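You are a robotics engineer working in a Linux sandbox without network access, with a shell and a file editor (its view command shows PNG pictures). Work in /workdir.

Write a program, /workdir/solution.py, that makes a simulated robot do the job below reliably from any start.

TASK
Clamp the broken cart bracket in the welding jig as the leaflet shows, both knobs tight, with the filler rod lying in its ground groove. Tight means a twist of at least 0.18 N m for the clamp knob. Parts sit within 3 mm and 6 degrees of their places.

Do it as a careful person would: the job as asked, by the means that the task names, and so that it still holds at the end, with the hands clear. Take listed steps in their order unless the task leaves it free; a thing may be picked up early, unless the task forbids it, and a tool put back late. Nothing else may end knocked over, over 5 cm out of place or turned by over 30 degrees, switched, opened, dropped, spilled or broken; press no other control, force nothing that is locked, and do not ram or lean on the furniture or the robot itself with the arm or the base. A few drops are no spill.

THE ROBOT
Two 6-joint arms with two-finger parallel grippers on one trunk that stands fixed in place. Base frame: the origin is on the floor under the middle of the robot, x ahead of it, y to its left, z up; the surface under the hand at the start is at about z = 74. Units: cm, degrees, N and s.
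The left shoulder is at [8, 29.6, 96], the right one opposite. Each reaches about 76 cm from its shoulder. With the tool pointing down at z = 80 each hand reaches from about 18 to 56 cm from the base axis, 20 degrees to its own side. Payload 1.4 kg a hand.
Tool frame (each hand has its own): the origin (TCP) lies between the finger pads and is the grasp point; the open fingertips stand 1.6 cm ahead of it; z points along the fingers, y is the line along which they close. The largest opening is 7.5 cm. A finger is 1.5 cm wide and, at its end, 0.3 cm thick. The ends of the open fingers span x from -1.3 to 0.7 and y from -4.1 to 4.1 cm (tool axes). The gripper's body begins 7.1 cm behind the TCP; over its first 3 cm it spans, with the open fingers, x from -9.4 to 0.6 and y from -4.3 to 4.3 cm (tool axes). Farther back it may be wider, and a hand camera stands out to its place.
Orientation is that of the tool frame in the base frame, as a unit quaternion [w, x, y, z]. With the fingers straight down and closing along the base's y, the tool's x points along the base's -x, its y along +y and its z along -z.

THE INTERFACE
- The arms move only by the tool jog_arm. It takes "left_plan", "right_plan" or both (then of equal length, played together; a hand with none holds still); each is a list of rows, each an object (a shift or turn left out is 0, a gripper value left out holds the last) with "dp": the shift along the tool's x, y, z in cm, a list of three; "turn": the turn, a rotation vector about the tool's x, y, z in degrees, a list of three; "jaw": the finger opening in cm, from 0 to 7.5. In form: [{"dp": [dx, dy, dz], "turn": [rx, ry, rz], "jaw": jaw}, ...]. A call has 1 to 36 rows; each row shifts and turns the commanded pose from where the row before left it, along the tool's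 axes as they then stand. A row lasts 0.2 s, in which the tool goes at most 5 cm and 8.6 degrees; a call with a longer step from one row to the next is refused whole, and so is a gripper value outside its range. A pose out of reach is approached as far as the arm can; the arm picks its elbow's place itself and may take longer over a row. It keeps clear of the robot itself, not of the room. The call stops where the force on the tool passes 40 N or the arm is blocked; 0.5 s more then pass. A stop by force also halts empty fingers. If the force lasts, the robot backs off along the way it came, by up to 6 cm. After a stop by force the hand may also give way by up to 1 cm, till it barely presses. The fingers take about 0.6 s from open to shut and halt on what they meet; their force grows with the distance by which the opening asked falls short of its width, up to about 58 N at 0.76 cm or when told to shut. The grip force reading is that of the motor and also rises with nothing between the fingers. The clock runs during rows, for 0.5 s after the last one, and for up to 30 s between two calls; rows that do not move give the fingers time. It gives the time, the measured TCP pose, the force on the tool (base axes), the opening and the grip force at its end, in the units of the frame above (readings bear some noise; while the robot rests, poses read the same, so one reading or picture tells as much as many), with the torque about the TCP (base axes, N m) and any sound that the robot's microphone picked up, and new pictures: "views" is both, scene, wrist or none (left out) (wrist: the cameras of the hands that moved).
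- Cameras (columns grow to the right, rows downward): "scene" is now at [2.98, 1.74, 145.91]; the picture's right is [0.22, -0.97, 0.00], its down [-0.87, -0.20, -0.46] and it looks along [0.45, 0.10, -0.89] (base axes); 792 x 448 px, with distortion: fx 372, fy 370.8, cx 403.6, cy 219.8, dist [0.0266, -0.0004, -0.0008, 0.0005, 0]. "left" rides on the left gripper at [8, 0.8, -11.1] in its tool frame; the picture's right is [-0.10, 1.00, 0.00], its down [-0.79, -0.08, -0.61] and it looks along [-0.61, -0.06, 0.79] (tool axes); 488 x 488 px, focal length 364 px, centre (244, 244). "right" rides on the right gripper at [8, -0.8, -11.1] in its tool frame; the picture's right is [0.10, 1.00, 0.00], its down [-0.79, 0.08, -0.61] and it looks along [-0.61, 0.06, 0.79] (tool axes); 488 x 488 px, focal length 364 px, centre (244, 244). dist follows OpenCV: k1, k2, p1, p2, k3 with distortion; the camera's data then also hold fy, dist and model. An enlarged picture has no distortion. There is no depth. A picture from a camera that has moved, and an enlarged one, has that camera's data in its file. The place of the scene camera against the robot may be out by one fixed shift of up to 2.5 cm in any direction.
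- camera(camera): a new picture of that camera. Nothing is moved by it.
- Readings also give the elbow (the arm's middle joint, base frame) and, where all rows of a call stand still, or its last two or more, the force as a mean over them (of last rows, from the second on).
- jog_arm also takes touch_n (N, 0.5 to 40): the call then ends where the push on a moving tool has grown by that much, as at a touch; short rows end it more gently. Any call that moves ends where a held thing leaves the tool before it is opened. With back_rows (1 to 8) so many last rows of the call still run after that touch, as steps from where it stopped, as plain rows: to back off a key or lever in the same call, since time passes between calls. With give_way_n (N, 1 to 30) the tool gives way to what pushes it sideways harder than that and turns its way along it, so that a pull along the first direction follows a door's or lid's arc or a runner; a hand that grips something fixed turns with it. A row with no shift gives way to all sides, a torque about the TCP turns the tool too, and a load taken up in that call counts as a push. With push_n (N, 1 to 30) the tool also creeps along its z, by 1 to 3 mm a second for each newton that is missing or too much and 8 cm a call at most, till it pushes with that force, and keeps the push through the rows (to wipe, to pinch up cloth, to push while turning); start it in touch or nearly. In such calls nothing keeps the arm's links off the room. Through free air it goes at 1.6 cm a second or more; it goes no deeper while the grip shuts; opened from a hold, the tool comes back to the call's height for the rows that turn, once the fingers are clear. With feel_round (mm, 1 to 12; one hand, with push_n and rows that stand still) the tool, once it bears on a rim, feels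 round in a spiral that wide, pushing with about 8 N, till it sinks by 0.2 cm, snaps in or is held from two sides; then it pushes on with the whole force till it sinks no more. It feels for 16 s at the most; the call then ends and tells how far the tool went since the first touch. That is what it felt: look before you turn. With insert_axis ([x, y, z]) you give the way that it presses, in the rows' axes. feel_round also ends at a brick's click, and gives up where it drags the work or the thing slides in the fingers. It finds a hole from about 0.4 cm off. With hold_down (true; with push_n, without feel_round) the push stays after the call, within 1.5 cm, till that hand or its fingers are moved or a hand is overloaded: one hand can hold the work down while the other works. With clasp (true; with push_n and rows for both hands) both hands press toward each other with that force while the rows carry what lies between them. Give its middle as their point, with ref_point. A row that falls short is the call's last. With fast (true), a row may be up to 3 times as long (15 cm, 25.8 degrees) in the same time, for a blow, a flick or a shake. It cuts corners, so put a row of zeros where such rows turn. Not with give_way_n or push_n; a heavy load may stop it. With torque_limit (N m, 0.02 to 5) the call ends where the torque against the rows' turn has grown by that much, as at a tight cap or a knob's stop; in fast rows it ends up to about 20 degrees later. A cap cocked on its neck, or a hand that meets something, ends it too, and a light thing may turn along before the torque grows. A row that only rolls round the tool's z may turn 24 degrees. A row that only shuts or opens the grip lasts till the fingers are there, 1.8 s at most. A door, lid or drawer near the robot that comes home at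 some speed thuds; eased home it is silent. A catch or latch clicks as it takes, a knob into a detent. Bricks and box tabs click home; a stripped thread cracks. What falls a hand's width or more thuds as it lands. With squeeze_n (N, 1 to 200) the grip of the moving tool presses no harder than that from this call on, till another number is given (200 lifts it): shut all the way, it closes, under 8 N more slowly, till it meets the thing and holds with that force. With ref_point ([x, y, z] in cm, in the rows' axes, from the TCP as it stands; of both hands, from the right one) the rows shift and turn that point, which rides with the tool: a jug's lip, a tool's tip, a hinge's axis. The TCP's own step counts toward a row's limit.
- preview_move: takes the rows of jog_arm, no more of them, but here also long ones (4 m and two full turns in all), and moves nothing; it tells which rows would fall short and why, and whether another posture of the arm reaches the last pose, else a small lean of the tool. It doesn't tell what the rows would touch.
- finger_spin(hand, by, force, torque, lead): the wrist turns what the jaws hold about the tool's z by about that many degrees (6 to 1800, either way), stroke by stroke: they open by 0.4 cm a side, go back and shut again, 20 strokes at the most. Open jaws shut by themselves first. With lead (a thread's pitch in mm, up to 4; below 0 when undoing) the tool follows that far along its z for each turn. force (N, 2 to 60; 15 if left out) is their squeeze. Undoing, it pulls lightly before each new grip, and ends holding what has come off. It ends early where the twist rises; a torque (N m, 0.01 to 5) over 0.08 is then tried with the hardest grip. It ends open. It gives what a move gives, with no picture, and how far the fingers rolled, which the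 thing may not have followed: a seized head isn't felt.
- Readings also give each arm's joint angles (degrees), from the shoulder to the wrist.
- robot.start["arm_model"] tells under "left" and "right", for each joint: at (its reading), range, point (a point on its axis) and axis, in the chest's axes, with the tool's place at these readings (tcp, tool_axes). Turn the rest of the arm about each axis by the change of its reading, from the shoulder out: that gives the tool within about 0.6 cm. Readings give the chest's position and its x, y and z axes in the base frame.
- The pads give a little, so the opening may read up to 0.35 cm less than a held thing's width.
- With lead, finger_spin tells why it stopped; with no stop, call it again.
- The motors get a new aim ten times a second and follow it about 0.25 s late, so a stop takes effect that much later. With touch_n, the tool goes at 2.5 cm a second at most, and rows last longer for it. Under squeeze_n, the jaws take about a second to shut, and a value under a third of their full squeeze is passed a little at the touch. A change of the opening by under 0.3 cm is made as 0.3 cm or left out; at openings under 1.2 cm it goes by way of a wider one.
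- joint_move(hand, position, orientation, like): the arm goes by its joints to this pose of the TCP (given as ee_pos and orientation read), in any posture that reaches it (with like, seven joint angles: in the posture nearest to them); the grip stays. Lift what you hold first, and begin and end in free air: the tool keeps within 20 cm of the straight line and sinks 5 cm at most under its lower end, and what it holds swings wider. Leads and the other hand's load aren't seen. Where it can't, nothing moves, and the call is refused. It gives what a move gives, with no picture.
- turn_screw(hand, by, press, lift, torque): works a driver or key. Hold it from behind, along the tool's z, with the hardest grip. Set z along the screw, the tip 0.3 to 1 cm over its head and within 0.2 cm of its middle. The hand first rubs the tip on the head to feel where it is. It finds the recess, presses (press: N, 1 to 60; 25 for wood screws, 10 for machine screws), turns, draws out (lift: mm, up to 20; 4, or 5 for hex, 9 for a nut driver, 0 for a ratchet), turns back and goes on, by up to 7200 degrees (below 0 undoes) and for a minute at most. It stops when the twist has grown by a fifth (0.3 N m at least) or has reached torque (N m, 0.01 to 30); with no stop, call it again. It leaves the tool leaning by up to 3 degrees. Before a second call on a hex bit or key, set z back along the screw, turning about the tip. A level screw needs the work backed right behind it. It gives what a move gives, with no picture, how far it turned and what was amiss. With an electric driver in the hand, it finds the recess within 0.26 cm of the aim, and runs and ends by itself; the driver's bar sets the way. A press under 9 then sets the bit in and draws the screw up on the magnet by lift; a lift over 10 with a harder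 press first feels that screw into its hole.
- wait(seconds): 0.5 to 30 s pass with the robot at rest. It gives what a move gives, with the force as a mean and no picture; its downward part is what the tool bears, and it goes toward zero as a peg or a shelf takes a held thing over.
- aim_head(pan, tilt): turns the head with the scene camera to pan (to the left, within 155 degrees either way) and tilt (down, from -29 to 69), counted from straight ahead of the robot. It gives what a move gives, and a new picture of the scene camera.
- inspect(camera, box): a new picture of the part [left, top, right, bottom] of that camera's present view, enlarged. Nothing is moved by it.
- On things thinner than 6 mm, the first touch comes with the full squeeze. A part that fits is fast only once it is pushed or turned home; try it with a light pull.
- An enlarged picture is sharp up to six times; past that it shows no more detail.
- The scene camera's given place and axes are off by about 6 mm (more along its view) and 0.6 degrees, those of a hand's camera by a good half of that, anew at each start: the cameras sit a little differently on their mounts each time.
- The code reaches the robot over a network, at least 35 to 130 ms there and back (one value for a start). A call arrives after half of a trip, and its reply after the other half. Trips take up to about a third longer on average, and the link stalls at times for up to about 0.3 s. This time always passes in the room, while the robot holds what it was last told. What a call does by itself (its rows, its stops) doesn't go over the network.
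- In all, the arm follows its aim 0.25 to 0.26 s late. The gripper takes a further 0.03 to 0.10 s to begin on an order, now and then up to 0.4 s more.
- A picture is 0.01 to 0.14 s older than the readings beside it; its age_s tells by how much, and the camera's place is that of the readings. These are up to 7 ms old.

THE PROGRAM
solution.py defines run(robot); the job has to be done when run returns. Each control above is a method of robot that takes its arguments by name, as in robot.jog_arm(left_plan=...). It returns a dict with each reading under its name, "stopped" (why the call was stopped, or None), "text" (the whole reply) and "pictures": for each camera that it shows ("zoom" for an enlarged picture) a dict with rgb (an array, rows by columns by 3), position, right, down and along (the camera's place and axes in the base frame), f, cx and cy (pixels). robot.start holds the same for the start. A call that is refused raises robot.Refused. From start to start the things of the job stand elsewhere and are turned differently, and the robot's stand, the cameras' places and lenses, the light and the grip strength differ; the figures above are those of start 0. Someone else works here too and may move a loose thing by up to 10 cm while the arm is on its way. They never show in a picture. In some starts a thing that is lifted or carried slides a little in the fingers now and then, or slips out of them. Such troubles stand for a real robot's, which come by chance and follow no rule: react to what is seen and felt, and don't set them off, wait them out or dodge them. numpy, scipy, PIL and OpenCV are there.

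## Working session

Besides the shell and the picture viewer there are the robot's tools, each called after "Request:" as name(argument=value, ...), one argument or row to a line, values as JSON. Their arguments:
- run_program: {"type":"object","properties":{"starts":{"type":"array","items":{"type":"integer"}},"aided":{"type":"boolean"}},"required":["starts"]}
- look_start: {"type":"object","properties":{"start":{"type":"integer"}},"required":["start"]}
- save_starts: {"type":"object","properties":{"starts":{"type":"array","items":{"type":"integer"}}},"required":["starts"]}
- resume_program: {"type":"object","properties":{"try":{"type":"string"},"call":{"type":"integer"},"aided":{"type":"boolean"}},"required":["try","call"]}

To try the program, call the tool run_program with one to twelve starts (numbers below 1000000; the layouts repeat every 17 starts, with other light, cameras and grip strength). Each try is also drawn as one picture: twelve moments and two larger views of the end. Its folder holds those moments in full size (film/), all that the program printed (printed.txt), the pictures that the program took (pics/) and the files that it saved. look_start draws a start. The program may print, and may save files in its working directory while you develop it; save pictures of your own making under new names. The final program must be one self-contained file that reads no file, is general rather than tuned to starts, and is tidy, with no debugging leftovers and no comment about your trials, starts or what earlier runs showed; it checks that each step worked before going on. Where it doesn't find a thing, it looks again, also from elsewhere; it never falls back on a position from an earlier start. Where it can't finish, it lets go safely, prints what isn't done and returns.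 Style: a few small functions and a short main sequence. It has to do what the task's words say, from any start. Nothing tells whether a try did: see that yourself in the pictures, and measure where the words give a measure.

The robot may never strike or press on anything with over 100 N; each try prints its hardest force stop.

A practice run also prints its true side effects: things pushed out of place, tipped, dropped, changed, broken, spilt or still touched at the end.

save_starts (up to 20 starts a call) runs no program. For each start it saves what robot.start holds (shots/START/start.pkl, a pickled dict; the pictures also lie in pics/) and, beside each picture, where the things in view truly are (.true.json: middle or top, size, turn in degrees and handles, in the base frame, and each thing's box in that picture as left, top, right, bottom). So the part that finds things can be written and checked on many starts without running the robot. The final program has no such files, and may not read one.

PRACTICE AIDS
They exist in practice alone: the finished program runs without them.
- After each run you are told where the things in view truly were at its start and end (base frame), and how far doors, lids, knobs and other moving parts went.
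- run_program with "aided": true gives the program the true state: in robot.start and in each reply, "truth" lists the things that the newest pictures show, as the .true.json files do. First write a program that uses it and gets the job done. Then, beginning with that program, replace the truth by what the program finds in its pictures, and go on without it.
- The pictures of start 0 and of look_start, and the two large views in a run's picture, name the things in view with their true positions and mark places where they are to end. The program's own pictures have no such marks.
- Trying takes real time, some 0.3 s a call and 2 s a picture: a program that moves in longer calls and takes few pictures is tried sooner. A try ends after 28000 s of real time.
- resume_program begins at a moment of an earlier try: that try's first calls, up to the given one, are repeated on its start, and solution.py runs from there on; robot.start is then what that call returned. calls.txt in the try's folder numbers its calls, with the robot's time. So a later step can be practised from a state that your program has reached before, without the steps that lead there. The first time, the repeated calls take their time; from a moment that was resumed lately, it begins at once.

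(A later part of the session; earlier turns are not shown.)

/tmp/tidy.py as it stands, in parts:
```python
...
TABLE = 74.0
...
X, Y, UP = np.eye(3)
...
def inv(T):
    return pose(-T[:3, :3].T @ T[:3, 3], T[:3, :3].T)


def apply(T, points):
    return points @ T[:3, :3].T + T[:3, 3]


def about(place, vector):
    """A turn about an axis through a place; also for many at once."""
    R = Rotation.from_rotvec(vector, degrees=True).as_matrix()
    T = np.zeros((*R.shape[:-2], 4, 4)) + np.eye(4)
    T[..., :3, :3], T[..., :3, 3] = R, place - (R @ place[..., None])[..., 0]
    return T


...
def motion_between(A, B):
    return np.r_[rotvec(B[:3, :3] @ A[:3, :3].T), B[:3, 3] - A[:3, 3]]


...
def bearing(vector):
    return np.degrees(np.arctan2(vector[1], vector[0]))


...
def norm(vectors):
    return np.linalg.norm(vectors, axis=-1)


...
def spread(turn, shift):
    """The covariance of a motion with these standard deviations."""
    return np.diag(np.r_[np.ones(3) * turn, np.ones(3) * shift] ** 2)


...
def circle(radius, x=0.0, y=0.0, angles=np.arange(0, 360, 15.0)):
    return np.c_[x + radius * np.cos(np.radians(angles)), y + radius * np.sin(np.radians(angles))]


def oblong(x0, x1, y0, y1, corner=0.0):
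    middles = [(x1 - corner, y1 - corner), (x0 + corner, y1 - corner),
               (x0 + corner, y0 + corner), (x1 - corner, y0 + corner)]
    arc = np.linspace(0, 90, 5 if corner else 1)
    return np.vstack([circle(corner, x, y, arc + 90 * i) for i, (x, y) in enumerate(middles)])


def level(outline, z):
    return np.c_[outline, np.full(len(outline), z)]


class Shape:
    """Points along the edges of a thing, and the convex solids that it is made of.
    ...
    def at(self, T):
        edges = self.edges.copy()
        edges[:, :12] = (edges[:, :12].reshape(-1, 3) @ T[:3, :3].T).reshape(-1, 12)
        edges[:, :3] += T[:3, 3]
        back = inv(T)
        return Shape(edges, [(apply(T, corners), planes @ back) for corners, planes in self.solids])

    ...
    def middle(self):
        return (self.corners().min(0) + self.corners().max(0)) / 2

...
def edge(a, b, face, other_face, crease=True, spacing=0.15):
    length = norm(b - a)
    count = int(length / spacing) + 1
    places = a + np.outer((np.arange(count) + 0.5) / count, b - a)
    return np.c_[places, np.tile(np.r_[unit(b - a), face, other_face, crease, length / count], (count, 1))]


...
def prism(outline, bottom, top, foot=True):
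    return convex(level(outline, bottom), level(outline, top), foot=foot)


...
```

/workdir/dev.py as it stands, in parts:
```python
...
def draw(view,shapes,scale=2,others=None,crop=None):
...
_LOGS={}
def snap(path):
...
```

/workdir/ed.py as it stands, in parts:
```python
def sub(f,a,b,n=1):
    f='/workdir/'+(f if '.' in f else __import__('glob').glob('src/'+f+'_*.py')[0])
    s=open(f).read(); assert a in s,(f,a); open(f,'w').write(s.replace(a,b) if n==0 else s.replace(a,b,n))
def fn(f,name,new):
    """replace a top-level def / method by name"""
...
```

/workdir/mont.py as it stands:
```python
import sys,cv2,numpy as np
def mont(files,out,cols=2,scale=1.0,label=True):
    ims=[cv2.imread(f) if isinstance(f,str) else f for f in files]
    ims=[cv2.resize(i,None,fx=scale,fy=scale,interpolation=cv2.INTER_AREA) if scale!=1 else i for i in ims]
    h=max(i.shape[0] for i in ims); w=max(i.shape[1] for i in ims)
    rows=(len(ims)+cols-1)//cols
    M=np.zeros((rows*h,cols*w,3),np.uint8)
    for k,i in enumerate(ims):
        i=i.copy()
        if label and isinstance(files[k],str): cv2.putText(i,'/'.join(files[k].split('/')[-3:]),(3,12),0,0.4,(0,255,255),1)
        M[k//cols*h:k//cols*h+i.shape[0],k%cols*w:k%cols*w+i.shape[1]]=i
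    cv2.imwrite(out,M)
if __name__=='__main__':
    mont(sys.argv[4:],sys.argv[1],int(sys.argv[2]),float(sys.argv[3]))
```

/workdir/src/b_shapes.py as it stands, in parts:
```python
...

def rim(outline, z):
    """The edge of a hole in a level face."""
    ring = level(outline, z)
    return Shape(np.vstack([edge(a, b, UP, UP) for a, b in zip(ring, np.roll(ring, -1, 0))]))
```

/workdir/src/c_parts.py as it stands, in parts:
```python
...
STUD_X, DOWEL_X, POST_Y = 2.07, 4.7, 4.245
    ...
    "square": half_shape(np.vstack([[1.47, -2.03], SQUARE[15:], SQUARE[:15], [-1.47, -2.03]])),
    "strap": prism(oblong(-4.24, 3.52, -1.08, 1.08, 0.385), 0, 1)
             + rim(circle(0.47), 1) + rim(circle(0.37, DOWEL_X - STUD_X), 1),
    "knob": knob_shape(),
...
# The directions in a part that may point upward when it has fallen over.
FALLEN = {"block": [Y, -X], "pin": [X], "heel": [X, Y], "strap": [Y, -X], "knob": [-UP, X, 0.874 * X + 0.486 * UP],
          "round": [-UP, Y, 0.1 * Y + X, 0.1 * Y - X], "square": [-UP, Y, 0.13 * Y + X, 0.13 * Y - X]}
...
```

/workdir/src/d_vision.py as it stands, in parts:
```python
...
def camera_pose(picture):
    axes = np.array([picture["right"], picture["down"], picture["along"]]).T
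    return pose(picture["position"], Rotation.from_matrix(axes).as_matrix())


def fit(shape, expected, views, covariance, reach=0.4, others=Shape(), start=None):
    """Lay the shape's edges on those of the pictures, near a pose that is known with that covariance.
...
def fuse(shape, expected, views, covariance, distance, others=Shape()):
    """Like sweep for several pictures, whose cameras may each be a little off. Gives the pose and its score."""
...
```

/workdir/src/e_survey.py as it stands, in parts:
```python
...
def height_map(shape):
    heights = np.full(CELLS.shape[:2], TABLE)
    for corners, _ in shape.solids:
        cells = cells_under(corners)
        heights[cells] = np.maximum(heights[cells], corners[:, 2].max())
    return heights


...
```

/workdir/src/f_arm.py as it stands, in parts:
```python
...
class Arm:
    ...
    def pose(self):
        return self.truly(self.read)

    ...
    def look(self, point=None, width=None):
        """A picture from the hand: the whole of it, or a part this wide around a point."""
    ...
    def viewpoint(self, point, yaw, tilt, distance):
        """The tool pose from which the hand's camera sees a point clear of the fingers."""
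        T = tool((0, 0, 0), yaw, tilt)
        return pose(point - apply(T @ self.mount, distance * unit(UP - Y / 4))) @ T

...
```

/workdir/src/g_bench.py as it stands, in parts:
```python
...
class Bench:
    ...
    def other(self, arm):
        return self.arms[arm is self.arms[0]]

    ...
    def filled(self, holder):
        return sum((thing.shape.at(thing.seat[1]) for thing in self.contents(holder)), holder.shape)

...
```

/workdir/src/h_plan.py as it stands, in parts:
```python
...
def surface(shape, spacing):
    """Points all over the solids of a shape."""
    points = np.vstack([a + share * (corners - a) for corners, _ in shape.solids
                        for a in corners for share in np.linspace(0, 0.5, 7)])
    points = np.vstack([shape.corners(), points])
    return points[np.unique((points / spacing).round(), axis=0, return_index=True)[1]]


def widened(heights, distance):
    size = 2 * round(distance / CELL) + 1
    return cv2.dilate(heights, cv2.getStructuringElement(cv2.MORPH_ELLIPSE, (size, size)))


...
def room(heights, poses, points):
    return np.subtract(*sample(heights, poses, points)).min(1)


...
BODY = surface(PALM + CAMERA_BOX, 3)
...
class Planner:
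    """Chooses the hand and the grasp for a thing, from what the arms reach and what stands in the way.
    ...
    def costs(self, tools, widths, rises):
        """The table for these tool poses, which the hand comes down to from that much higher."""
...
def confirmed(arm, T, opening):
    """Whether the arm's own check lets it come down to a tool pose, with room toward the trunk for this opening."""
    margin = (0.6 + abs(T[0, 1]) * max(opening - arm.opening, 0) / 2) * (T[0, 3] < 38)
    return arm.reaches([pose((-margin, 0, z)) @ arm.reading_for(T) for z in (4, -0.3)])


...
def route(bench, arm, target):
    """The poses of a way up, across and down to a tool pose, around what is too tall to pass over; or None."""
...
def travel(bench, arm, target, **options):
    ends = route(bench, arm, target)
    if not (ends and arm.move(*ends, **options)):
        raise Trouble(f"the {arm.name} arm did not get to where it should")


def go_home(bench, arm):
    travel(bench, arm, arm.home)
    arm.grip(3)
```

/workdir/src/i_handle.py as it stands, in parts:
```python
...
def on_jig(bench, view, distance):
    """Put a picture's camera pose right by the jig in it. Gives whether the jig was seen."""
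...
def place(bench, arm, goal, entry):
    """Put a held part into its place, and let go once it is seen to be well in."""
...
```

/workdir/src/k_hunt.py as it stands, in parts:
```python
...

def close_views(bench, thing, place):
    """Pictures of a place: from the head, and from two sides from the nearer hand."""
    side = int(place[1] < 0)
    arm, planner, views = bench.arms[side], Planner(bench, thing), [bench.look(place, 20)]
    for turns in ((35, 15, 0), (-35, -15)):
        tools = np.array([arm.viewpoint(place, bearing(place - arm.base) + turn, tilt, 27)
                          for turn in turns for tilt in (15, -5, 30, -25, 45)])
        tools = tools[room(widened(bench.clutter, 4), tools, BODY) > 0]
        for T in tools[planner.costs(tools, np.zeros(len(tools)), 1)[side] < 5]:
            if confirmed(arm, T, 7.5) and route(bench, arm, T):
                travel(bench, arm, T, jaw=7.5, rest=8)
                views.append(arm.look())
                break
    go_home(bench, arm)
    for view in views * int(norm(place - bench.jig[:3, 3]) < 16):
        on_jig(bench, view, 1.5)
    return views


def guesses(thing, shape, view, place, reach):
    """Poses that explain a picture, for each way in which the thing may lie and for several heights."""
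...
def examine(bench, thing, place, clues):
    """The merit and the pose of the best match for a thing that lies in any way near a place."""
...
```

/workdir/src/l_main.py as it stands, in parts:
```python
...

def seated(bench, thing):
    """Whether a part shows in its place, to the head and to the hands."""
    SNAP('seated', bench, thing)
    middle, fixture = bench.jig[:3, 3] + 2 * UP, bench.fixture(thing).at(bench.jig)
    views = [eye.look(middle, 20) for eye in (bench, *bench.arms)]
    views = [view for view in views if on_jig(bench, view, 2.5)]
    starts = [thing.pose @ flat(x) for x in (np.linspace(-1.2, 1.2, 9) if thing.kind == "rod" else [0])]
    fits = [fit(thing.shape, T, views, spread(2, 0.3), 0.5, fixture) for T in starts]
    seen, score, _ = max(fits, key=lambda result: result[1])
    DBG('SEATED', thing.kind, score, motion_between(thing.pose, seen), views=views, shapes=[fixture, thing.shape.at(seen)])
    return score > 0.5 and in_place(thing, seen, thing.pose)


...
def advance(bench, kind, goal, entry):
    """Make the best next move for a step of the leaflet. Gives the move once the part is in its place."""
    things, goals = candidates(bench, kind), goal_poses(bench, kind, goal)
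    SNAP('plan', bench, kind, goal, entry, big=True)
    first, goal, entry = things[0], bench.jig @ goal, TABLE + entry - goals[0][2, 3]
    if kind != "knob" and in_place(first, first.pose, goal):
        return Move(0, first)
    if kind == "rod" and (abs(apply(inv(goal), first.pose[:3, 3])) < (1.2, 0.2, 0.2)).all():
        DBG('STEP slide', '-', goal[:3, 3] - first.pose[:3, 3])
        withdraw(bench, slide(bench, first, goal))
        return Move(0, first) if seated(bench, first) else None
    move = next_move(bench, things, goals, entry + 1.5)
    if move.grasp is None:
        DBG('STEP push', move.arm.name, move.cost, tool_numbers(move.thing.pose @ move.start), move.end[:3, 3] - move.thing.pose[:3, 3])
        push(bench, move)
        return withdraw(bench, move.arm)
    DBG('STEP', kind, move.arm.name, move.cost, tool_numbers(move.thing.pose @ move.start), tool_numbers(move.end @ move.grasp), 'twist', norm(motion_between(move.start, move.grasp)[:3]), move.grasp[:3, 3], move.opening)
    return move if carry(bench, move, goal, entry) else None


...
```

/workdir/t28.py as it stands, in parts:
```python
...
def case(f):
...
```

```bash
cd /workdir; cat src/e_survey.py; cat t36.py; sed -n 258,264p runs/035_start132/dbg.txt | cut -c1-200
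```

```text
# ---------------------------------------------------------------- the table as the head sees it

CELL = 0.25
CORNER = np.array([0.0, -66.0])
CELLS = np.stack(np.mgrid[CORNER[0]:92:CELL, CORNER[1]:66:CELL], -1)
NEAR = norm(abs(CELLS) - (6, 30)) < 80    # the cells that an arm may get to
TINTS = {"wood": (0, 0), "red": (0.62, -0.2), "copper": (0.32, -0.28), "blue": (-0.57, 0.68),
         "grey": (-0.16, 0.31), "green": (-0.85, -0.3)}
TRUNK = np.where(CELLS[..., 0] < 15.3, 85.0, TABLE)    # the height of the plate that the arms stand on
ON_TABLE = spread([0.01, 0.01, 4], [0.5, 0.5, 0.02])


def cells_under(points):
    mask = np.zeros(CELLS.shape[:2], np.uint8)
    hull = cv2.convexHull(((points[:, 1::-1] - CORNER[::-1]) * 16 / CELL).round().astype(np.int32))
    return cv2.fillConvexPoly(mask, hull, 1, shift=4) > 0


def height_map(shape):
    heights = np.full(CELLS.shape[:2], TABLE)
    for corners, _ in shape.solids:
        cells = cells_under(corners)
        heights[cells] = np.maximum(heights[cells], corners[:, 2].max())
    return heights


def grown(mask, distance):
    return cv2.distanceTransform((~mask).astype(np.uint8), cv2.DIST_L2, 3) * CELL <= distance


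class Overview:
    """Pictures of the whole table, and the colour of each of its cells."""

    def __init__(self, views):
        self.views, self.eye = views, views[0].camera[:3, 3]
        points = np.dstack([CELLS, np.full(CELLS.shape[:2], TABLE)])
        rgb = np.zeros(points.shape, np.float32)
        for view in views:
            pixels = view.pixels(points)
            rgb = np.where(view.inside(pixels, 1)[..., None], view.colours(pixels) / view.gain, rgb)
        self.colours = logs = np.log(cv2.GaussianBlur(rgb, (0, 0), 0.6) + 4)
        tint = logs[..., ::2] - logs[..., 1:2]
        middle = (abs(CELLS - (44, 0)) < (14, 40)).all(-1)
        tint -= np.median(tint[middle], 0)
        nearest = norm(tint[..., None, :] - np.array(list(TINTS.values()))).argmin(-1)
        self.masks = {name: nearest == k for k, name in enumerate(TINTS)}
        plain = ((norm(cv2.GaussianBlur(tint, (0, 0), 1)) < 0.13)
                 & (ndimage.gaussian_gradient_magnitude(logs[..., 1], 2) < 0.035))
        patches, _ = ndimage.label(~grown(~plain, 0.3))
        bright = logs[..., 1] > np.median(logs[middle, 1]) - 0.25
        table = np.bincount(patches[bright], minlength=patches.max() + 1) * CELL ** 2 > 60
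        self.bare = grown(table[patches] & (patches > 0), 0.8)
        self.top = cells_under(CELLS[self.bare])

    def covered_by(self, shape):
        """The cells that the shape hides from the head."""
        def cast(points):
            return self.eye + (points - self.eye) * (TABLE - self.eye[2]) / (points[:, 2:] - self.eye[2])

        return np.any([cells_under(cast(corners)) for corners, _ in shape.solids], axis=0)

    def changed(self, colours):
        return norm(self.colours - colours) > 0.25

    def view_of(self, point):
        return min(self.views, key=lambda view: abs(view.pixels(point) / view.size - 0.5).max())

    def spots(self, mask, size, bare=0.35):
        """The middles of the patches of a mask that are about this wide, with that share of bare table around."""
        def share(cells, width):
            return cv2.GaussianBlur(cells.astype(np.float32), (0, 0), width / CELL, borderType=cv2.BORDER_REPLICATE)

        density = share(mask, size / 2) - share(mask, 2 * size)
        peaks = (density == ndimage.maximum_filter(density, int(2 * size / CELL))) & (density > 0.1)
        return CELLS[peaks & (share(self.bare, 2 * size) >= bare) & NEAR]

    def find(self, kind, shape, taken):
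        """The pose of a thing that stands upright on the table outside the taken cells, or None."""
        colour = ~self.bare if kind in HOLDERS else self.masks[COLOUR.get(kind, "grey")]
        best = (0.55, None)
        for spot in self.spots(colour & ~grown(taken, 0.4), 2):
            view = self.view_of(np.r_[spot, TABLE])
            for _, T in search(shape, PERIOD.get(kind, 360), view, spot, 3.2)[:2]:
                T, score, _ = fit(shape, T, self.views, ON_TABLE)
                cells = self.covered_by(shape.at(T))
                if score > best[0] and taken[cells].mean() < 0.3 and colour[cells].mean() > 0.4:
                    best = (score, T)
        DBG('   found', kind, best[0], None if best[1] is None else (best[1][:2, 3], round(heading(best[1]))))
        return best[1]

    def clutter(self, known):
        """A safe height for every cell, for what stands there besides the known things."""
        unknown = ~self.bare & ~grown(known, 1.3)
        unknown = grown(~grown(~unknown, 0.6), 0.8)
        wide = grown(~grown(~unknown, 7), 10) & unknown
        heights = TABLE + np.where(wide, 40.0, np.where(unknown, 6.0, 0.0))
        front = (self.bare[:, abs(CELLS[0, :, 1]) < 30].mean(1) > 0.3).argmax() + int(1.5 / CELL)
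        heights[:front] = TABLE + 40 * wide[front + int(4 / CELL)] * (abs(CELLS[0, :, 1]) > 40)
        return np.maximum(heights, TRUNK)
from dev import *
import sys,re
for run in sys.argv[1:]:
  for f in sorted(glob.glob(f'runs/{run}/snap_*_seated.pkl'))[8:]:
    bench,thing=snap(f)
    if thing.kind!='rod': continue
    middle, fixture = bench.jig[:3, 3] + 2 * UP, bench.fixture(thing).at(bench.jig)
    views = [eye.look(middle, 20) for eye in (bench, *bench.arms)]
    views = [view for view in views if on_jig(bench, view, 2.5)]
    goal=bench.jig@STEPS[-1][1]
    out=[]
    for x in (-0.9,-0.6,-0.3,0,0.3,0.6,0.9):
        T=goal@flat(x)
        seen,score,_=fit(thing.shape,T,views,spread(2,0.3),0.3,fixture)
        out.append(f'{(inv(goal)@seen)[0,3]:5.2f}:{score:.3f}')
    print(f[5:],*out,flush=True)
[542 917s]    stop jog_arm stopped in row 4 (left hand): the held thing left the tool; the commanded pose is now the measured one
[542 917s]    DROP strap 0.00 [40.27 18.7  85.42 26.53 29.59  0.47]
[542 917s] TROUBLE a part slipped out of the fingers
[544 919s]    travel left [ 22.  32. 107. -25.  36.   0.] hits 0 3 cruise 107.00
[552 927s]    travel left [ 22.  32. 107. -25.  36.   0.] hits 0 3 cruise 107.00
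[555 930s]    examined strap [38. 24. 75.] 1.06 [36.73 22.34 75.17] [-0.08  1.    0.01] -0.16 6 d092
[557 950s] STEP strap left 15.16 [ 39.06  24.01  76.12  25.67 -25.     0.  ] [ 39.1   -4.98  80.35 -30.    65.    -0.  ] twist 0.00 [-2.83  1.04  0.5 ] 2.80
```

```bash
cd /workdir; grep -l "examine" t*.py; cat t33.py 2>/dev/null | head -60; cat dbg.py | head -90; cat ed.py
```

```text
t27.py
t28.py
t30.py
t33.py
t38.py
from dev import *
import dev,re,sys
def sweep2(shape, expected, view, covariance, distance, turns=(0,), others=Shape()):
    place, sight = expected[:3, 3], unit(expected[:3, 3] - view.camera[:3, 3])
    depth, starts = apply(inv(view.camera), place)[2], [expected]
    for turn in turns:
        T = moved(expected, np.r_[turn * sight, 0, 0, 0])
        edges = view.visible(shape.at(T), others)
        if len(edges):
            shift, _ = view.best_shift(edges, int(distance * view.scale(place)))
            starts.append(pose(view.camera[:3, :2] @ shift * depth / view.focal) @ T)
    return [fit(shape, expected, [view], covariance, 0.3 + distance / 10, others, T) for T in starts]
out=[]
for run in sys.argv[2:]:
  for f in sorted(glob.glob(f'runs/{run}/snap_*plan*')):
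    r=f.split('/')[1]; n=int(os.path.basename(f).split('_')[1])
    lines=[(int(l[1:].split()[0]),l) for l in open(f'runs/{r}/dbg.txt') if l[0]=='[' and l[1].isdigit()]
    lines=[(k,l) for k,l in lines if k>=n-1]
    i=[j for j,(k,l) in enumerate(lines) if ' STEP' in l]
    if not i or any('examined' in l or 'TROUBLE' in l for k,l in lines[:i[0]] if k>n) or 'push' in lines[i[0]][1]: continue
    st=lines[i[0]][1]; loc=[(k,l) for k,l in lines[i[0]:i[0]+5] if ' locate' in l]
    if not loc: continue
    b,kind,goal,entry=snap(f); L=dev._LOGS[r]
    arm=b.arms[' right ' in st]; p=np.array(re.search(r'(?:left|right) [\d.]+ \[(.*?)\]',st).group(1).split(),float)[:3]
    t=min((t for t in b.things if t.kind==kind and t.seen and not t.placed),key=lambda t:norm(apply(t.pose,t.shape.middle())-p))
    k=loc[0][0]; j=max(j for j in range(k) if L[j][0]=='jog_arm'); arm.note(L[j][2]); b.robot.n=k
    view=arm.look(); e=t.pose
    slot, shape = (t.seat[1], b.filled(t.seat[0])) if t.seat else (np.eye(4), t.shape)
    others = Shape() if t.seat else b.scene(t)
    res=[]
    for sz in (1.25,0.3):
        fits=sweep2(shape,e@inv(slot),view,spread([.7,.7,3],[1.25,1.25,sz]),2.5,(-8,0,8),others)
        res.append([(s,motion_between(e@inv(slot),T)) for T,s,_ in fits])
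    out.append((r,k,kind,res))
  dev._LOGS.clear()
pickle.dump(out,open(f'v/loc{sys.argv[1]}.pkl','wb'))
import pickle, time, os, traceback
np.set_printoptions(precision=2, suppress=True, linewidth=200)
_N = [0]; _OUT = []; _ROBOT = [None]; _T0 = time.time()
def _draw(view, shapes, scale=1.5):
    im=cv2.resize(np.clip(view.image[:,:,::-1]*1.3,0,255).astype(np.uint8),None,fx=scale,fy=scale,interpolation=cv2.INTER_CUBIC)
    for i,s in enumerate(shapes):
        uv=view.pixels(view.visible(s,sum([x for x in shapes if x is not s],Shape()))[:,:3])
        for p in (uv+0.5)*scale-0.5: cv2.circle(im,tuple((p*16).round().astype(int).tolist()),8,[(0,255,0),(0,255,255),(255,0,255),(255,255,0)][i%4],-1,cv2.LINE_AA,4)
    return im
def DBG(*a, view=None, views=(), shapes=()):
    r=_ROBOT[0]
    line=f'[{len(r.log)-1} {time.time()-_T0:.0f}s] '+' '.join(f'{x:.2f}' if isinstance(x,(float,np.floating)) else str(x) for x in a)
    for v in ([view] if view is not None else views):
        _N[0]+=1; cv2.imwrite(f'd{_N[0]:03d}.jpg',_draw(v,shapes),[1,88]); line+=f' d{_N[0]:03d}'
    _OUT.append(line)
class Log:
    def __init__(s,robot):
        s.r=robot; s.Refused=robot.Refused; s.start=robot.start; s.log=[('start',{},s.strip(robot.start))]; s.spent={}; s.truth={}
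    def strip(s,r):
        return {k:({c:{a:b for a,b in p.items() if a!='rgb'} for c,p in v.items()} if k=='pictures' else v) for k,v in r.items()}
    def __getattr__(s,n):
        f=getattr(s.r,n)
        def g(**k):
            t=time.time(); r=f(**k); s.log.append((n,k,s.strip(r))); e=s.spent.setdefault(n,[0,0]); e[0]+=1; e[1]+=time.time()-t
            if r.get('stopped'): DBG('   stop',n,r['stopped'])
            return r
        return g
def logged(f):
    def run(robot):
        robot=_ROBOT[0]=Log(robot)
        try: f(robot)
        except Exception: DBG(traceback.format_exc()); print(traceback.format_exc()[-600:])
        finally:
            DBG('spent',{k:(v[0],round(v[1])) for k,v in robot.spent.items()})
            pickle.dump(robot.log,open('log.pkl','wb')); open('dbg.txt','w').write('\n'.join(_OUT)+'\n')
    return run
class _P(pickle.Pickler):
    def persistent_id(s,o):
        if isinstance(o,Log): return 'robot'
        if isinstance(o,type) and globals().get(o.__name__) is o and o.__module__==_P.__module__: return 'class:'+o.__name__
        if isinstance(o,Shape):
            for k,v in SHAPES.items():
                if v is o: return 'shape:'+k
        if isinstance(o,np.ndarray) and o.size>100000 and not (s.big and o.shape[:2]==CELLS.shape[:2]): return 'big'
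        if isinstance(o,list) and o and isinstance(o[0],np.ndarray) and o[0].size>100000: return 'big'
def SNAP(tag,*objects,big=False):
    n=len(_ROBOT[0].log)
    with open(f'snap_{n:04d}_{tag}.pkl','wb') as f:
        p=_P(f); p.big=big; p.dump(objects)
def sub(f,a,b,n=1):
    f='/workdir/'+(f if '.' in f else __import__('glob').glob('src/'+f+'_*.py')[0])
    s=open(f).read(); assert a in s,(f,a); open(f,'w').write(s.replace(a,b) if n==0 else s.replace(a,b,n))
def fn(f,name,new):
    """replace a top-level def / method by name"""
    import re
    f='/workdir/'+__import__('glob').glob('src/'+f+'_*.py')[0]
    s=open(f).read(); m=re.search(r'^( *)def '+name+r'\(',s,re.M); assert m,(f,name)
    ind=m.group(1); e=re.search(r'\n\n+(?= {0,%d}\S)'%len(ind),s[m.start():])
    end=m.start()+e.start() if e else len(s.rstrip('\n'))
    if new.strip(): open(f,'w').write(s[:m.start()]+new.strip('\n')+s[end:])
    else: open(f,'w').write(s[:m.start()]+s[end:].lstrip('\n'))
```

```bash
cd /workdir; cat t38.py; cat x8.py
```

```text
import glob,re,numpy as np
def vec(s): return np.array([float(x) for x in s.split()])
for f in sorted(glob.glob('runs/0[23]*/dbg.txt')):
    if f.startswith('runs/031'): continue
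    L=open(f).read().split('\n')
    for i,l in enumerate(L):
        m=re.search(r'DROP (\w+) ([\d.]+) \[(.*)\]',l)
        if m:
            p=vec(m.group(3)); st=[x for x in L[:i] if 'STEP' in x][-1]; s=vec(re.search(r' \[([^\]]*)\] \[',st).group(1))
            best=None
            for x in L[i+1:]:
                if 'STEP' in x: break
                e=re.search(r'examined (\w+) \[[^\]]*\] ([\d.]+) \[([^\]]*)\] \[([^\]]*)\]',x)
                if e and (best is None or float(e.group(2))>best[0]): best=(float(e.group(2)),vec(e.group(3)),vec(e.group(4)))
            row=re.search(r'row (\d+)',L[i-1]); 
            print(f[5:-8],m.group(1),'row',row and row.group(1),'start',s[:3].round(0),'at',p[:3].round(0),'tilt',s[4],'->',best and (best[0],best[1].round(0),round(np.linalg.norm(best[1][:2]-p[:2]),1),best[2][2]))
_follow, _carry_out, _DROP = Arm.follow, carry_out, {'n': -1, 'todo': 0}
_P_DROP = {'block': .45, 'pin': .4, 'heel': .45, 'round': .45, 'square': .45, 'strap': .35, 'knob': .45, 'rod': .7}
def carry_out(bench, kind, goal, entry):
    if 'rng' not in _DROP:
        _DROP['rng'] = np.random.default_rng(int(abs(bench.jig[:2, 3]).sum() * 1e5))
    _DROP['todo'] = _DROP['rng'].random() < _P_DROP[kind]
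    _carry_out(bench, kind, goal, entry)
def follow(self, aims, rest=1, jaw=None, **options):
    if self.load and _DROP['todo'] and rest >= 6 and len(aims) > 6:
        _DROP['todo'] = False
        rng = _DROP['rng']
        r = int(rng.integers(1, 5) if rng.random() < 0.75 else rng.integers(1, min(len(aims) - 2, 28)))
        rows = rows_through([self.aim, *aims[:r + 2], *[aims[r + 1]] * 5])
        rows[r]['jaw'] = min(self.opening + 0.8, 7.5); rows[r + 3]['jaw'] = 0
        self.note(self.robot.jog_arm(**{self.name + '_plan': rows}))
        self.aim, aims, rest = aims[r + 1], [], 3
    return _follow(self, aims, rest, jaw, **options)
Arm.follow = follow
```

```bash
cd /workdir; python3 - <<'E'
from ed import *
fn('b','rim','''
def rim(outline, z):
    """The edge of a hole in a level face, which is the underside at height 0."""
    ring, face = level(outline, z), UP if z else -UP
    return Shape(np.vstack([edge(a, b, face, face) for a, b in zip(ring, np.roll(ring, -1, 0))]))
''')
sub('c','''    "strap": prism(oblong(-4.24, 3.52, -1.08, 1.08, 0.385), 0, 1)
             + rim(circle(0.47), 1) + rim(circle(0.37, DOWEL_X - STUD_X), 1),''','''    "strap": sum((rim(circle(0.47), z) + rim(circle(0.37, DOWEL_X - STUD_X), z) for z in (0, 1)),
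                 prism(oblong(-4.24, 3.52, -1.08, 1.08, 0.385), 0, 1)),''')
sub('c','"strap": [Y, -X], "knob"','"strap": [Y, -X, X], "knob"')
fn('k','close_views','''
def hand_views(bench, thing, arm, place):
    """Pictures of a place from two sides, as far as this arm gets there."""
    planner, views = Planner(bench, thing), []
    for turns in ((35, 15, 0), (-35, -15)):
        tools = np.array([arm.viewpoint(place, bearing(place - arm.base) + turn, tilt, 27)
                          for turn in turns for tilt in (15, -5, 30, -25, 45)])
        tools = tools[room(widened(bench.clutter, 4), tools, BODY) > 0]
        for T in tools[planner.costs(tools, np.zeros(len(tools)), 1)[bench.arms.index(arm)] < 5]:
            if confirmed(arm, T, 7.5) and route(bench, arm, T):
                travel(bench, arm, T, jaw=7.5, rest=8)
                views.append(arm.look())
                break
    go_home(bench, arm)
    return views


def close_views(bench, thing, place):
    """Pictures of a place: from the head, and from the nearer hand or else the other."""
    arm, views = bench.arms[int(place[1] < 0)], [bench.look(place, 20)]
    views += hand_views(bench, thing, arm, place) or hand_views(bench, thing, bench.other(arm), place)
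    for view in views * int(norm(place - bench.jig[:3, 3]) < 16):
        on_jig(bench, view, 1.5)
    return views
''')
sub('l','''def seated(bench, thing):''','''def in_groove(rod, goal):
    ends = apply(inv(goal) @ rod.pose, np.array([[-3.5, 0, 0.25], [3.5, 0, 0.25]]))
    return (abs(ends) < (4.7, 0.4, 0.85)).all()


def seated(bench, thing):''')
sub('l','''(abs(apply(inv(goal), first.pose[:3, 3])) < (1.2, 0.2, 0.2)).all():''','''in_groove(first, goal):''')
E
cat t30.py; cat t28.py
```

```text
from t28 import *
# clue maps for the first hunt after each drop
ims=[]
for f in sorted(glob.glob('runs/030_*/snap_*examine.pkl')):
    run=f.split('/')[1]; n=int(f.split('_')[-2])-1
    b,thing,place,cams=snap(f); L=b.robot.L; S=surveys(L)
    now=max(i for i in S if i<n); before=max(i for i in S if i<now)
    drops=[int(l[1:].split()[0]) for l in open(f'runs/{run}/dbg.txt') if 'DROP' in l]
    if not any(before<d<now for d in drops) or n-now>20: continue
    p=snap([g for g in sorted(glob.glob(f'runs/{run}/snap_*plan.pkl')) if int(g.split('_')[-2])<now][-1])[0]
    b.table=overview_at(L,now,b); thing.sighting=(p.things[b.things.index(thing)].pose,overview_at(L,before,b).colours)
    clues=clues_to(b,thing); last=apply(thing.pose,thing.shape.middle())[:2]
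    spots=sorted(b.table.spots(clues&~b.table.bare,2,0),key=lambda s:norm(s-last))
    print(run[9:],n,thing.kind,last,[s.round().astype(int).tolist() for s in spots])
    im=np.clip(cellrgb(b.table)[...,::-1]*1.2,0,255).astype(np.uint8); im[clues]=(0,255,0); im[clues&~b.table.bare]=(255,0,255)
    if thing.kind in('pin','rod','knob'): ims.append(im[::-1,::-1][40:310])
cv2.imwrite('v/a.png',np.vstack([np.hstack(ims[i:i+4]) for i in range(0,len(ims)-3,4)]))
from t27 import *
def steps_start(run,n):
    last=0
    for l in open(f'runs/{run}/dbg.txt'):
        m=re.match(r'\[(\d+) ',l)
        if m and int(m.group(1))<n and ('SEATED' in l or 'swing' in l or '] jig ' in l): last=int(m.group(1))
    return last
def case(f):
    run=f.split('/')[1]; n=int(f.split('_')[-2])-1
    b,thing,place,cams=snap(f); L=b.robot.L; S=surveys(L)
    now=max(i for i in S if i<n); first=min(i for i in S if i>steps_start(run,n))
    pics=[]; i=n
    while len(pics)<len(cams):
        e=L[i]; i-=1
        if e[0]=='camera' or e[0]=='inspect': pics.insert(0,list(e[2]['pictures'].values())[0])
    views=[]
    for k,(p,(cam,screen)) in enumerate(zip(pics,cams)):
        p=dict(p); p['rgb']=cv2.imread(p['file'])[:,:,::-1].copy()
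        v=View(p,cam,0.12 if k else 0.4); v.screen=screen; views.append(v)
    return b,thing,place,views,overview_at(L,first,b),overview_at(L,now,b)
if __name__=='__main__':
    fs=sorted(glob.glob('runs/030_*/snap_*examine.pkl'))[int(sys.argv[1])::2]; out={}
    for f in fs:
        b,thing,place,views,A,B=case(f)
        if thing.kind not in ('pin','rod','knob'): continue
        g=lambda r:np.log(cv2.GaussianBlur(cellrgb(r),(0,0),0.6)+10)
        news=norm(g(A)-g(B))>0.25
        shape, scene = b.filled(thing), b.scene(thing)
        heights, points = height_map(scene), surface(shape, 0.7)
        gap=lambda T:room(heights, T[None], points)[0]
        possible=lambda T,slack:gap(T) < slack and apply(T, points)[:, 2].min() > TABLE - slack
        starts = [T for view in views[:2] for T in guesses(thing, shape, view, place)] + [thing.pose] * (thing.pose is not None)
        res=[fuse(shape, T, views, spread([8, 8, 4], 1), 1.5, scene) for T in starts if possible(T, 1.2)]
        rows=[]
        for T,s in res:
            if possible(T,0.7):
                own,under=sample(heights,T[None],points)
                rows.append((s,news[B.covered_by(shape.at(T))].mean(),(own<under-0.3).mean(),T))
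        out[f]=(thing.kind,place,rows); pickle.dump(out,open(f'v/ex{sys.argv[1]}.pkl','wb'))
```

```bash
cd /workdir; cat > t41.py <<'E'
from t28 import *
import dev
# both ends of the strap, in all close looks at straps so far
for f in sorted(glob.glob('runs/03[0-9]_*/snap_*examine.pkl'))[int(sys.argv[1])::2]:
    run=f.split('/')[1]; n=int(f.split('_')[-2])
    lines=[l for l in open(f'runs/{run}/dbg.txt') if l.startswith(f'[{n-1} ') and 'examined strap' in l]
    if not lines: continue
    try: b,thing,place,views,A,B=case(f)
    except Exception as e: print(f,e); continue
    shape, scene = b.filled(thing), b.scene(thing)
    heights, points = height_map(scene), surface(shape, 0.7)
    gap=lambda T:room(heights, T[None], points)[0]
    possible=lambda T,slack:gap(T) < slack and apply(T, points)[:, 2].min() > TABLE - slack
    starts = [T for view,r in zip(views,(3,6)) for T in guesses(thing, shape, view, place,r)] + [thing.pose] * (thing.pose is not None)
    res=sorted([fuse(shape, T, views, spread([8, 8, 4], 1), 1.5, scene) for T in starts if possible(T, 1.2)],key=lambda r:-r[1])
    res=[r for r in res if possible(r[0],0.7)]
    if not res: continue
    T,s=res[0]; flip=T@about(shape.middle(),180*UP)
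    T2,s2=fuse(shape,flip,views,spread([8,8,4],1),1.5,scene)
    print(f[5:],len(views),'best %.3f'%s,T[:3,3],T[2,:3],'flipped %.3f'%s2,flush=True)
    dev._LOGS.clear()
E
(python3 t41.py 0 > v/o0.txt 2>&1 & python3 t41.py 1 > v/o1.txt 2>&1; wait); cat v/o0.txt v/o1.txt | sort
```

```text
030_start12/snap_0624_examine.pkl 3 best 0.830 [53.08 18.86 74.17] [ 0.01 -0.05  1.  ] flipped 0.703
030_start16/snap_0524_examine.pkl 3 best 0.757 [41.06 18.87 74.05] [-0.01 -0.02  1.  ] flipped 0.616
030_start16/snap_0610_examine.pkl 3 best 0.855 [28.86 33.89 74.1 ] [0.   0.01 1.  ] flipped 0.724
030_start4/snap_0521_examine.pkl 3 best 0.877 [33.62 -0.86 74.07] [ 0.   -0.03  1.  ] flipped 0.751
030_start4/snap_0589_examine.pkl 3 best 0.855 [29.1  33.78 74.19] [-0.    0.01  1.  ] flipped 0.716
030_start6/snap_0502_examine.pkl 3 best 0.819 [54.07  0.84 73.94] [ 0.   -0.03  1.  ] flipped 0.693
030_start7/snap_0606_examine.pkl 3 best 0.896 [36.72 -6.06 74.04] [ 0.   -0.12  0.99] flipped 0.757
030_start9/snap_0586_examine.pkl 3 best 0.802 [63.07 18.32 73.89] [ 0.   -0.04  1.  ] flipped 0.673
031_start12/snap_0529_examine.pkl 3 best 0.811 [53.41 18.81 74.13] [ 0.01 -0.04  1.  ] flipped 0.677
031_start4/snap_0460_examine.pkl 3 best 0.908 [33.97 -1.25 73.88] [-0.   -0.02  1.  ] flipped 0.776
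031_start4/snap_0531_examine.pkl 3 best 0.830 [29.18 35.22 74.23] [-0.01 -0.18  0.98] flipped 0.692
033_start117/snap_0346_examine.pkl 3 best 0.622 [37.85  1.52 74.48] [-0.04 -0.08  1.  ] flipped 0.708
033_start117/snap_0359_examine.pkl 3 best 0.757 [48.09 -6.04 75.82] [-0.07  0.93 -0.36] flipped 0.825
033_start117/snap_0409_examine.pkl 3 best 0.859 [45.53 -3.6  78.4 ] [ 0.01 -0.01  1.  ] flipped 0.745
033_start117/snap_0426_examine.pkl 3 best 0.841 [47.42 -9.74 74.81] [0.03 0.99 0.16] flipped 0.809
033_start117/snap_0443_examine.pkl 3 best 0.846 [45.5  -3.61 78.42] [ 0.01 -0.01  1.  ] flipped 0.743
033_start117/snap_0460_examine.pkl 3 best 0.866 [44.81 -3.61 78.39] [-0.  0.  1.] flipped 0.830
035_start106/snap_0379_examine.pkl 3 best 0.882 [30.3   1.61 73.92] [ 0.01 -0.03  1.  ] flipped 0.730
035_start132/snap_0556_examine.pkl 1 best 0.820 [36.95 23.55 75.22] [ 0.08  1.   -0.  ] flipped 0.795
035_start132/snap_0596_examine.pkl 3 best 0.775 [39.42 -5.76 78.56] [ 1. -0.  0.] flipped 0.698
035_start132/snap_0667_examine.pkl 3 best 0.565 [42.57 10.48 78.15] [ 1.    0.   -0.01] flipped 0.508
035_start132/snap_0771_examine.pkl 3 best 0.737 [54.96 20.37 78.17] [ 1.    0.01 -0.  ] flipped 0.666
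035_start132/snap_0858_examine.pkl 3 best 0.545 [42.59 10.19 78.14] [ 1.    0.01 -0.01] flipped 0.498
```

```bash
cd /workdir; cat > t42.py <<'E'
from t28 import *
ims=[]
for f in ['runs/035_start132/snap_0667_examine.pkl','runs/035_start132/snap_0556_examine.pkl']:
    b,thing,place,views,A,B=case(f)
    shape, scene = b.filled(thing), b.scene(thing)
    heights, points = height_map(scene), surface(shape, 0.7)
    gap=lambda T:room(heights, T[None], points)[0]
    possible=lambda T,slack:gap(T) < slack and apply(T, points)[:, 2].min() > TABLE - slack
    starts = [T for view,r in zip(views,(3,6)) for T in guesses(thing, shape, view, place,r)] + [thing.pose] * (thing.pose is not None)
    res=sorted([fuse(shape, T, views, spread([8, 8, 4], 1), 1.5, scene) for T in starts if possible(T, 1.2)],key=lambda r:-r[1])
    for T,s in res[:6]: print(round(s,3),T[:3,3],T[2,:3],gap(T),[round(fit(shape,T,[v],spread(2,.2),.25,scene)[1],2) for v in views])
    T=res[0][0]
    for v in views: ims.append(cv2.resize(draw(v,[shape.at(T)],3,crop=(apply(T,shape.middle()),6)),(500,500)))
cv2.imwrite('v/a.png',np.vstack([np.hstack(ims[:2]),np.hstack(ims[2:4])]))
E
python3 t42.py
```

```text
0.565 [42.57 10.48 78.15] [ 1.    0.   -0.01] -0.09641128696404166 [np.float64(0.24), np.float64(0.78), np.float64(0.71)]
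0.563 [42.05  9.62 78.15] [ 1.   -0.    0.01] -0.09002726178474063 [np.float64(0.24), np.float64(0.78), np.float64(0.71)]
0.527 [42.57 10.5  77.41] [-1.   -0.01 -0.02] -0.1332462534513894 [np.float64(0.21), np.float64(0.7), np.float64(0.61)]
0.52 [42.57 10.5  77.41] [-1.   -0.01 -0.02] -0.1324620323038488 [np.float64(0.21), np.float64(0.7), np.float64(0.61)]
0.503 [42.05  9.64 77.41] [-1.    0.01  0.01] -0.1055892152147635 [np.float64(0.22), np.float64(0.7), np.float64(0.61)]
0.486 [42.4   9.25 77.23] [-1. -0.  0.] -0.29014737667694135 [np.float64(0.19), np.float64(0.65), np.float64(0.44)]
0.82 [36.95 23.55 75.22] [ 0.08  1.   -0.  ] -0.1699580975214019 [np.float64(0.82)]
0.798 [36.73 22.34 75.17] [-0.08  1.    0.01] -0.1623161842464782 [np.float64(0.8)]
0.683 [34.67 21.22 77.51] [-0.99  0.06  0.08] 0.04476998456794945 [np.float64(0.67)]
0.671 [35.65 21.7  77.49] [-0.99  0.07  0.09] 0.03234898307543688 [np.float64(0.63)]
0.553 [34.2  21.98 78.21] [ 1.    0.01 -0.08] -0.10241593303568663 [np.float64(0.55)]
0.545 [34.58 21.04 78.21] [ 1.   -0.    0.07] -0.022573534909611226 [np.float64(0.55)]
```

View /workdir/v/a.png

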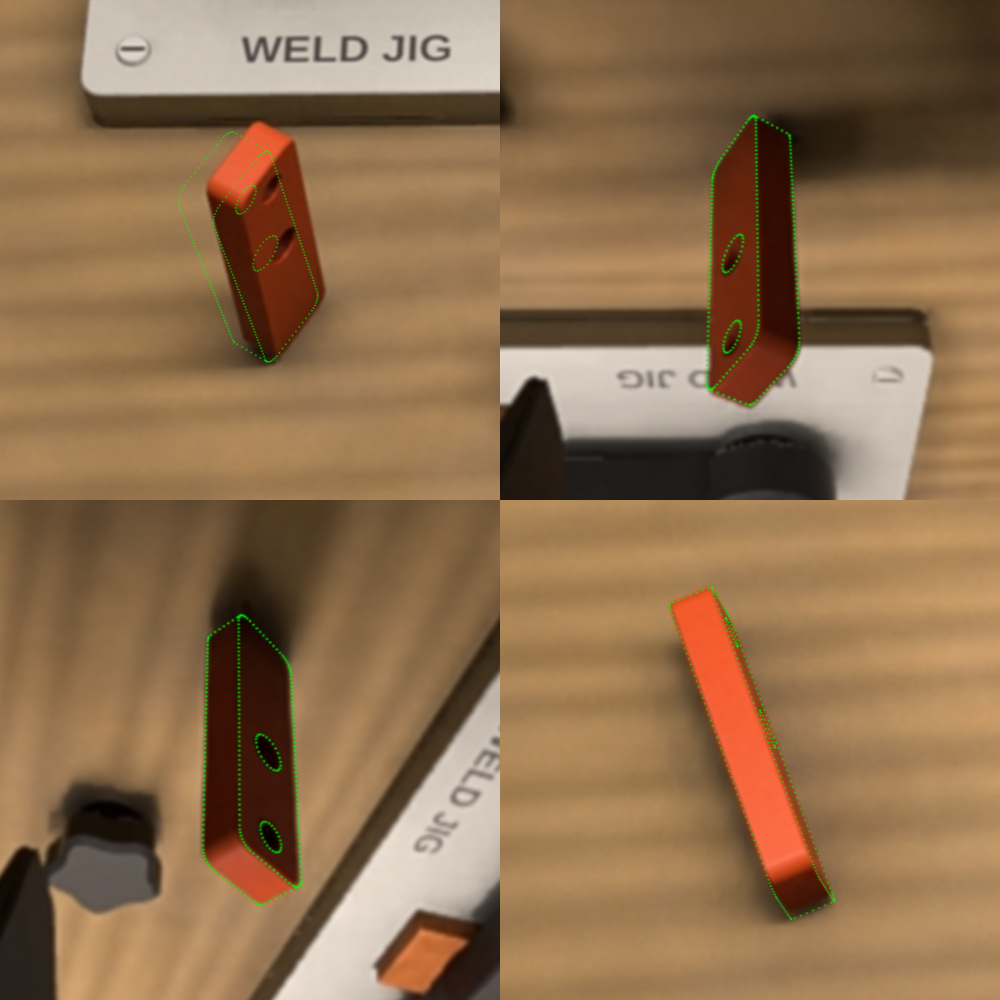

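```bash
cd /workdir; sed -n 312,324p runs/035_start132/dbg.txt | cut -c1-200; python3 mont.py v/m.png 3 0.6 runs/035_start132/d108.jpg runs/035_start132/d109.jpg runs/035_start132/d110.jpg
```

```text
[645 1089s]    travel left [ 22.  32. 107. -25.  36.   0.] hits 0 3 cruise 107.00
[654 1099s]    travel left [37.21 10.22 87.62  7.21 15.   -0.  ] hits 0 3 cruise 87.62
[655 1100s]    travel left [37.21 10.22 87.62  7.21 15.   -0.  ] hits 0 3 cruise 87.62
[659 1104s]    travel left [ 40.76  15.84  87.62 -62.79  15.     0.  ] hits 0 3 cruise 87.62
[660 1105s]    travel left [ 40.76  15.84  87.62 -62.79  15.     0.  ] hits 0 3 cruise 87.62
[663 1111s]    travel left [ 22.  32. 107. -25.  36.   0.] hits 0 3 cruise 107.00
[666 1119s]    examined strap [43.  10.5 75. ] 0.95 [42.23  9.46 77.22] [-1.    0.04  0.02] -0.26 15 d108 d109 d110
[668 1123s] STEP strap left 3.11 [ 42.96  10.72  77.02  60.79 -35.    -0.  ] [57.18  6.26 79.88  0.41 55.   -0.  ] twist 0.00 [0.5  0.   1.46] 3.96
[668 1123s]    travel left [ 42.96  10.72  86.51  60.79 -35.    -0.  ] hits 0 3 cruise 86.55
[671 1129s]    locate strap 0.77 [-0.01 -0.01 -0.69 -0.38  0.16 -0.2 ] d111
[673 1131s]    locate strap 0.77 [-0.03  0.01 -0.11  0.02  0.04 -0.14] d112
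[676 1134s]    gripped 2.10 2.16 2.16 [ 0.21  0.33  0.01  0.09 -0.   -0.15] [0.1 0.7 0.4]
[677 1136s]    travel left [57.35  6.26 84.17  0.41 55.33 -0.  ] hits 0 3 cruise 85.92
```

View /workdir/v/m.png

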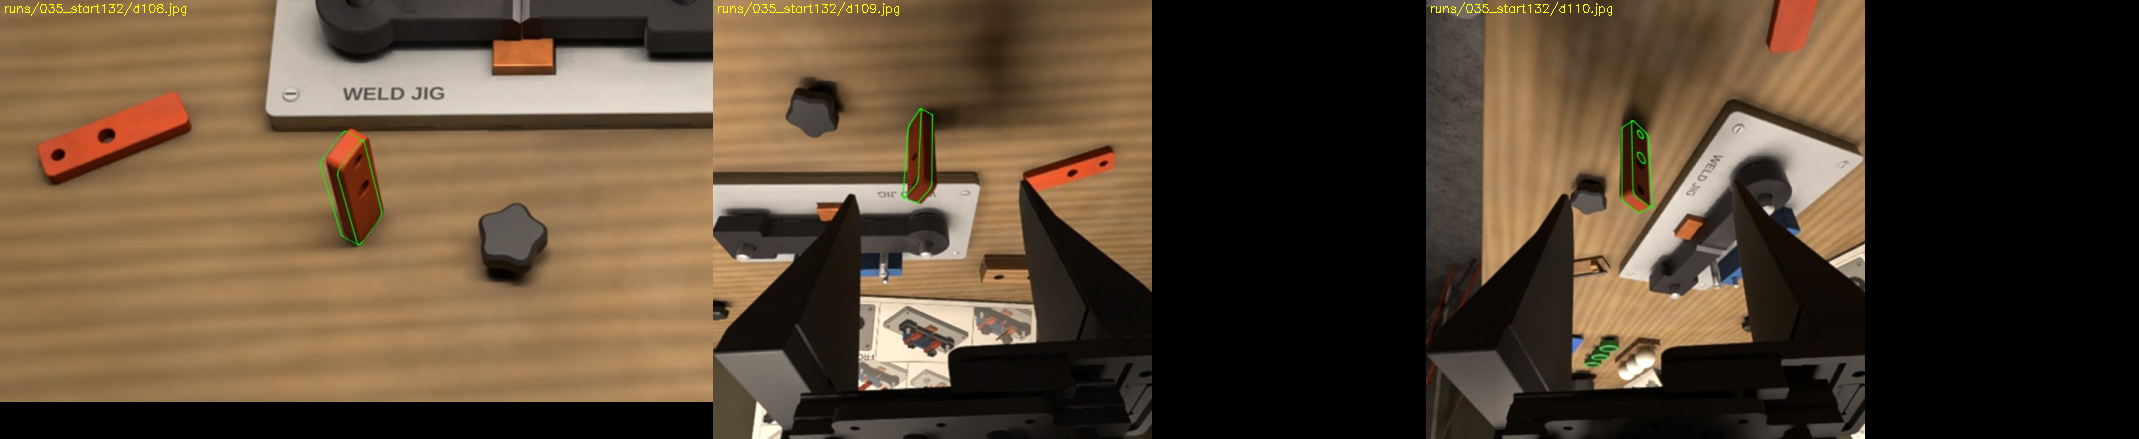

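```bash
cd /workdir; cat > t43.py <<'E'
from t28 import *
import dev
for f in sorted(glob.glob('runs/035_*/snap_*examine.pkl')):
    b,thing,place,cams=snap(f); L=b.robot.L; n=int(f.split('_')[-2])-1
    if norm(place-b.jig[:3,3])>16: continue
    pics=[]; i=n
    while len(pics)<len(cams):
        e=L[i]; i-=1
        if e[0]=='camera' or e[0]=='inspect': pics.insert(0,list(e[2]['pictures'].values())[0])
    raw=b.head_error@camera_pose(pics[0])
    D=cams[0][0]@inv(raw)
    print(f[5:],thing.kind,place,motion_between(b.jig,D@b.jig))
    dev._LOGS.clear()
E
python3 t43.py
```

```text
035_start106/snap_0379_examine.pkl strap [29.5  0.  75. ] [-0.28 -0.12 -0.16  0.05  0.   -0.06]
035_start106/snap_0680_examine.pkl rod [42.25 -1.5  75.  ] [ 0.11 -0.29  0.07  0.03 -0.01 -0.08]
035_start114/snap_0723_examine.pkl rod [45.75 -2.   75.  ] [-0.2  -0.32 -0.2   0.08  0.02 -0.15]
035_start114/snap_0757_examine.pkl rod [44. -2. 75.] [-0.21 -0.31 -0.19  0.08  0.02 -0.15]
035_start114/snap_0798_examine.pkl rod [29.25  0.25 75.  ] [-0.43 -0.08 -0.25  0.01 -0.01 -0.01]
035_start114/snap_0847_examine.pkl rod [45.75 -2.   75.  ] [-0.19 -0.32 -0.19  0.07  0.02 -0.15]
035_start118/snap_0765_examine.pkl rod [42.    3.25 75.  ] [ 0.08 -0.52  0.02  0.17  0.05 -0.28]
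035_start122/snap_0136_examine.pkl pin [30.   -5.75 75.  ] [-0.58 -0.27 -0.28  0.07 -0.02 -0.05]
035_start122/snap_0766_examine.pkl rod [44.75 -7.5  75.  ] [ 0.26 -0.5   0.17  0.08 -0.05 -0.13]
035_start122/snap_0800_examine.pkl rod [44.  -7.5 75. ] [ 0.26 -0.51  0.19  0.08 -0.05 -0.13]
035_start122/snap_0851_examine.pkl rod [44.25 -7.5  75.  ] [ 0.16 -0.46  0.12  0.14 -0.06 -0.21]
035_start122/snap_0885_examine.pkl rod [44.25 -7.5  75.  ] [ 0.14 -0.49  0.11  0.15 -0.07 -0.23]
035_start122/snap_0938_examine.pkl rod [44.25 -7.5  75.  ] [ 0.14 -0.48  0.1   0.15 -0.07 -0.22]
035_start122/snap_0972_examine.pkl rod [44.25 -7.5  75.  ] [ 0.13 -0.5   0.1   0.16 -0.07 -0.23]
035_start127/snap_0844_examine.pkl rod [51.5   2.25 75.  ] [ 0.02 -0.43 -0.01  0.12  0.02 -0.19]
035_start131/snap_0739_examine.pkl rod [44.   -2.75 75.  ] [-0.14 -0.4  -0.07  0.08 -0.01 -0.13]
035_start131/snap_0773_examine.pkl rod [45.5  -2.75 75.  ] [-0.14 -0.38 -0.06  0.07 -0.   -0.12]
035_start132/snap_0325_examine.pkl heel [54.5  5.5 75. ] [ 0.1  -0.07  0.08 -0.    0.   -0.  ]
035_start132/snap_0667_examine.pkl strap [43.  10.5 75. ] [ 3.4   1.42  2.07  0.7   0.36 -1.4 ]
035_start132/snap_0858_examine.pkl strap [43.   10.25 75.  ] [ 3.36  1.38  2.05  0.69  0.36 -1.38]
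035_start148/snap_0722_examine.pkl rod [44.  -2.5 75. ] [ 0.04 -0.45  0.02  0.12 -0.01 -0.2 ]
035_start149/snap_0738_examine.pkl knob [54.26  1.62 75.  ] [ 0.64 -0.26  0.45  0.09 -0.02 -0.13]
035_start149/snap_0933_examine.pkl rod [54.25  1.75 75.  ] [ 0.53 -0.2   0.36  0.07 -0.02 -0.1 ]
035_start166/snap_0626_examine.pkl knob [55.    4.45 75.  ] [ 0.3  -0.35  0.18  0.13 -0.   -0.18]
035_start166/snap_0811_examine.pkl rod [53.5   4.75 75.  ] [ 0.26 -0.36  0.17  0.15  0.01 -0.21]
035_start183/snap_0765_examine.pkl rod [50.75  2.   75.  ] [ 0.22 -0.26  0.16  0.06 -0.   -0.09]
```

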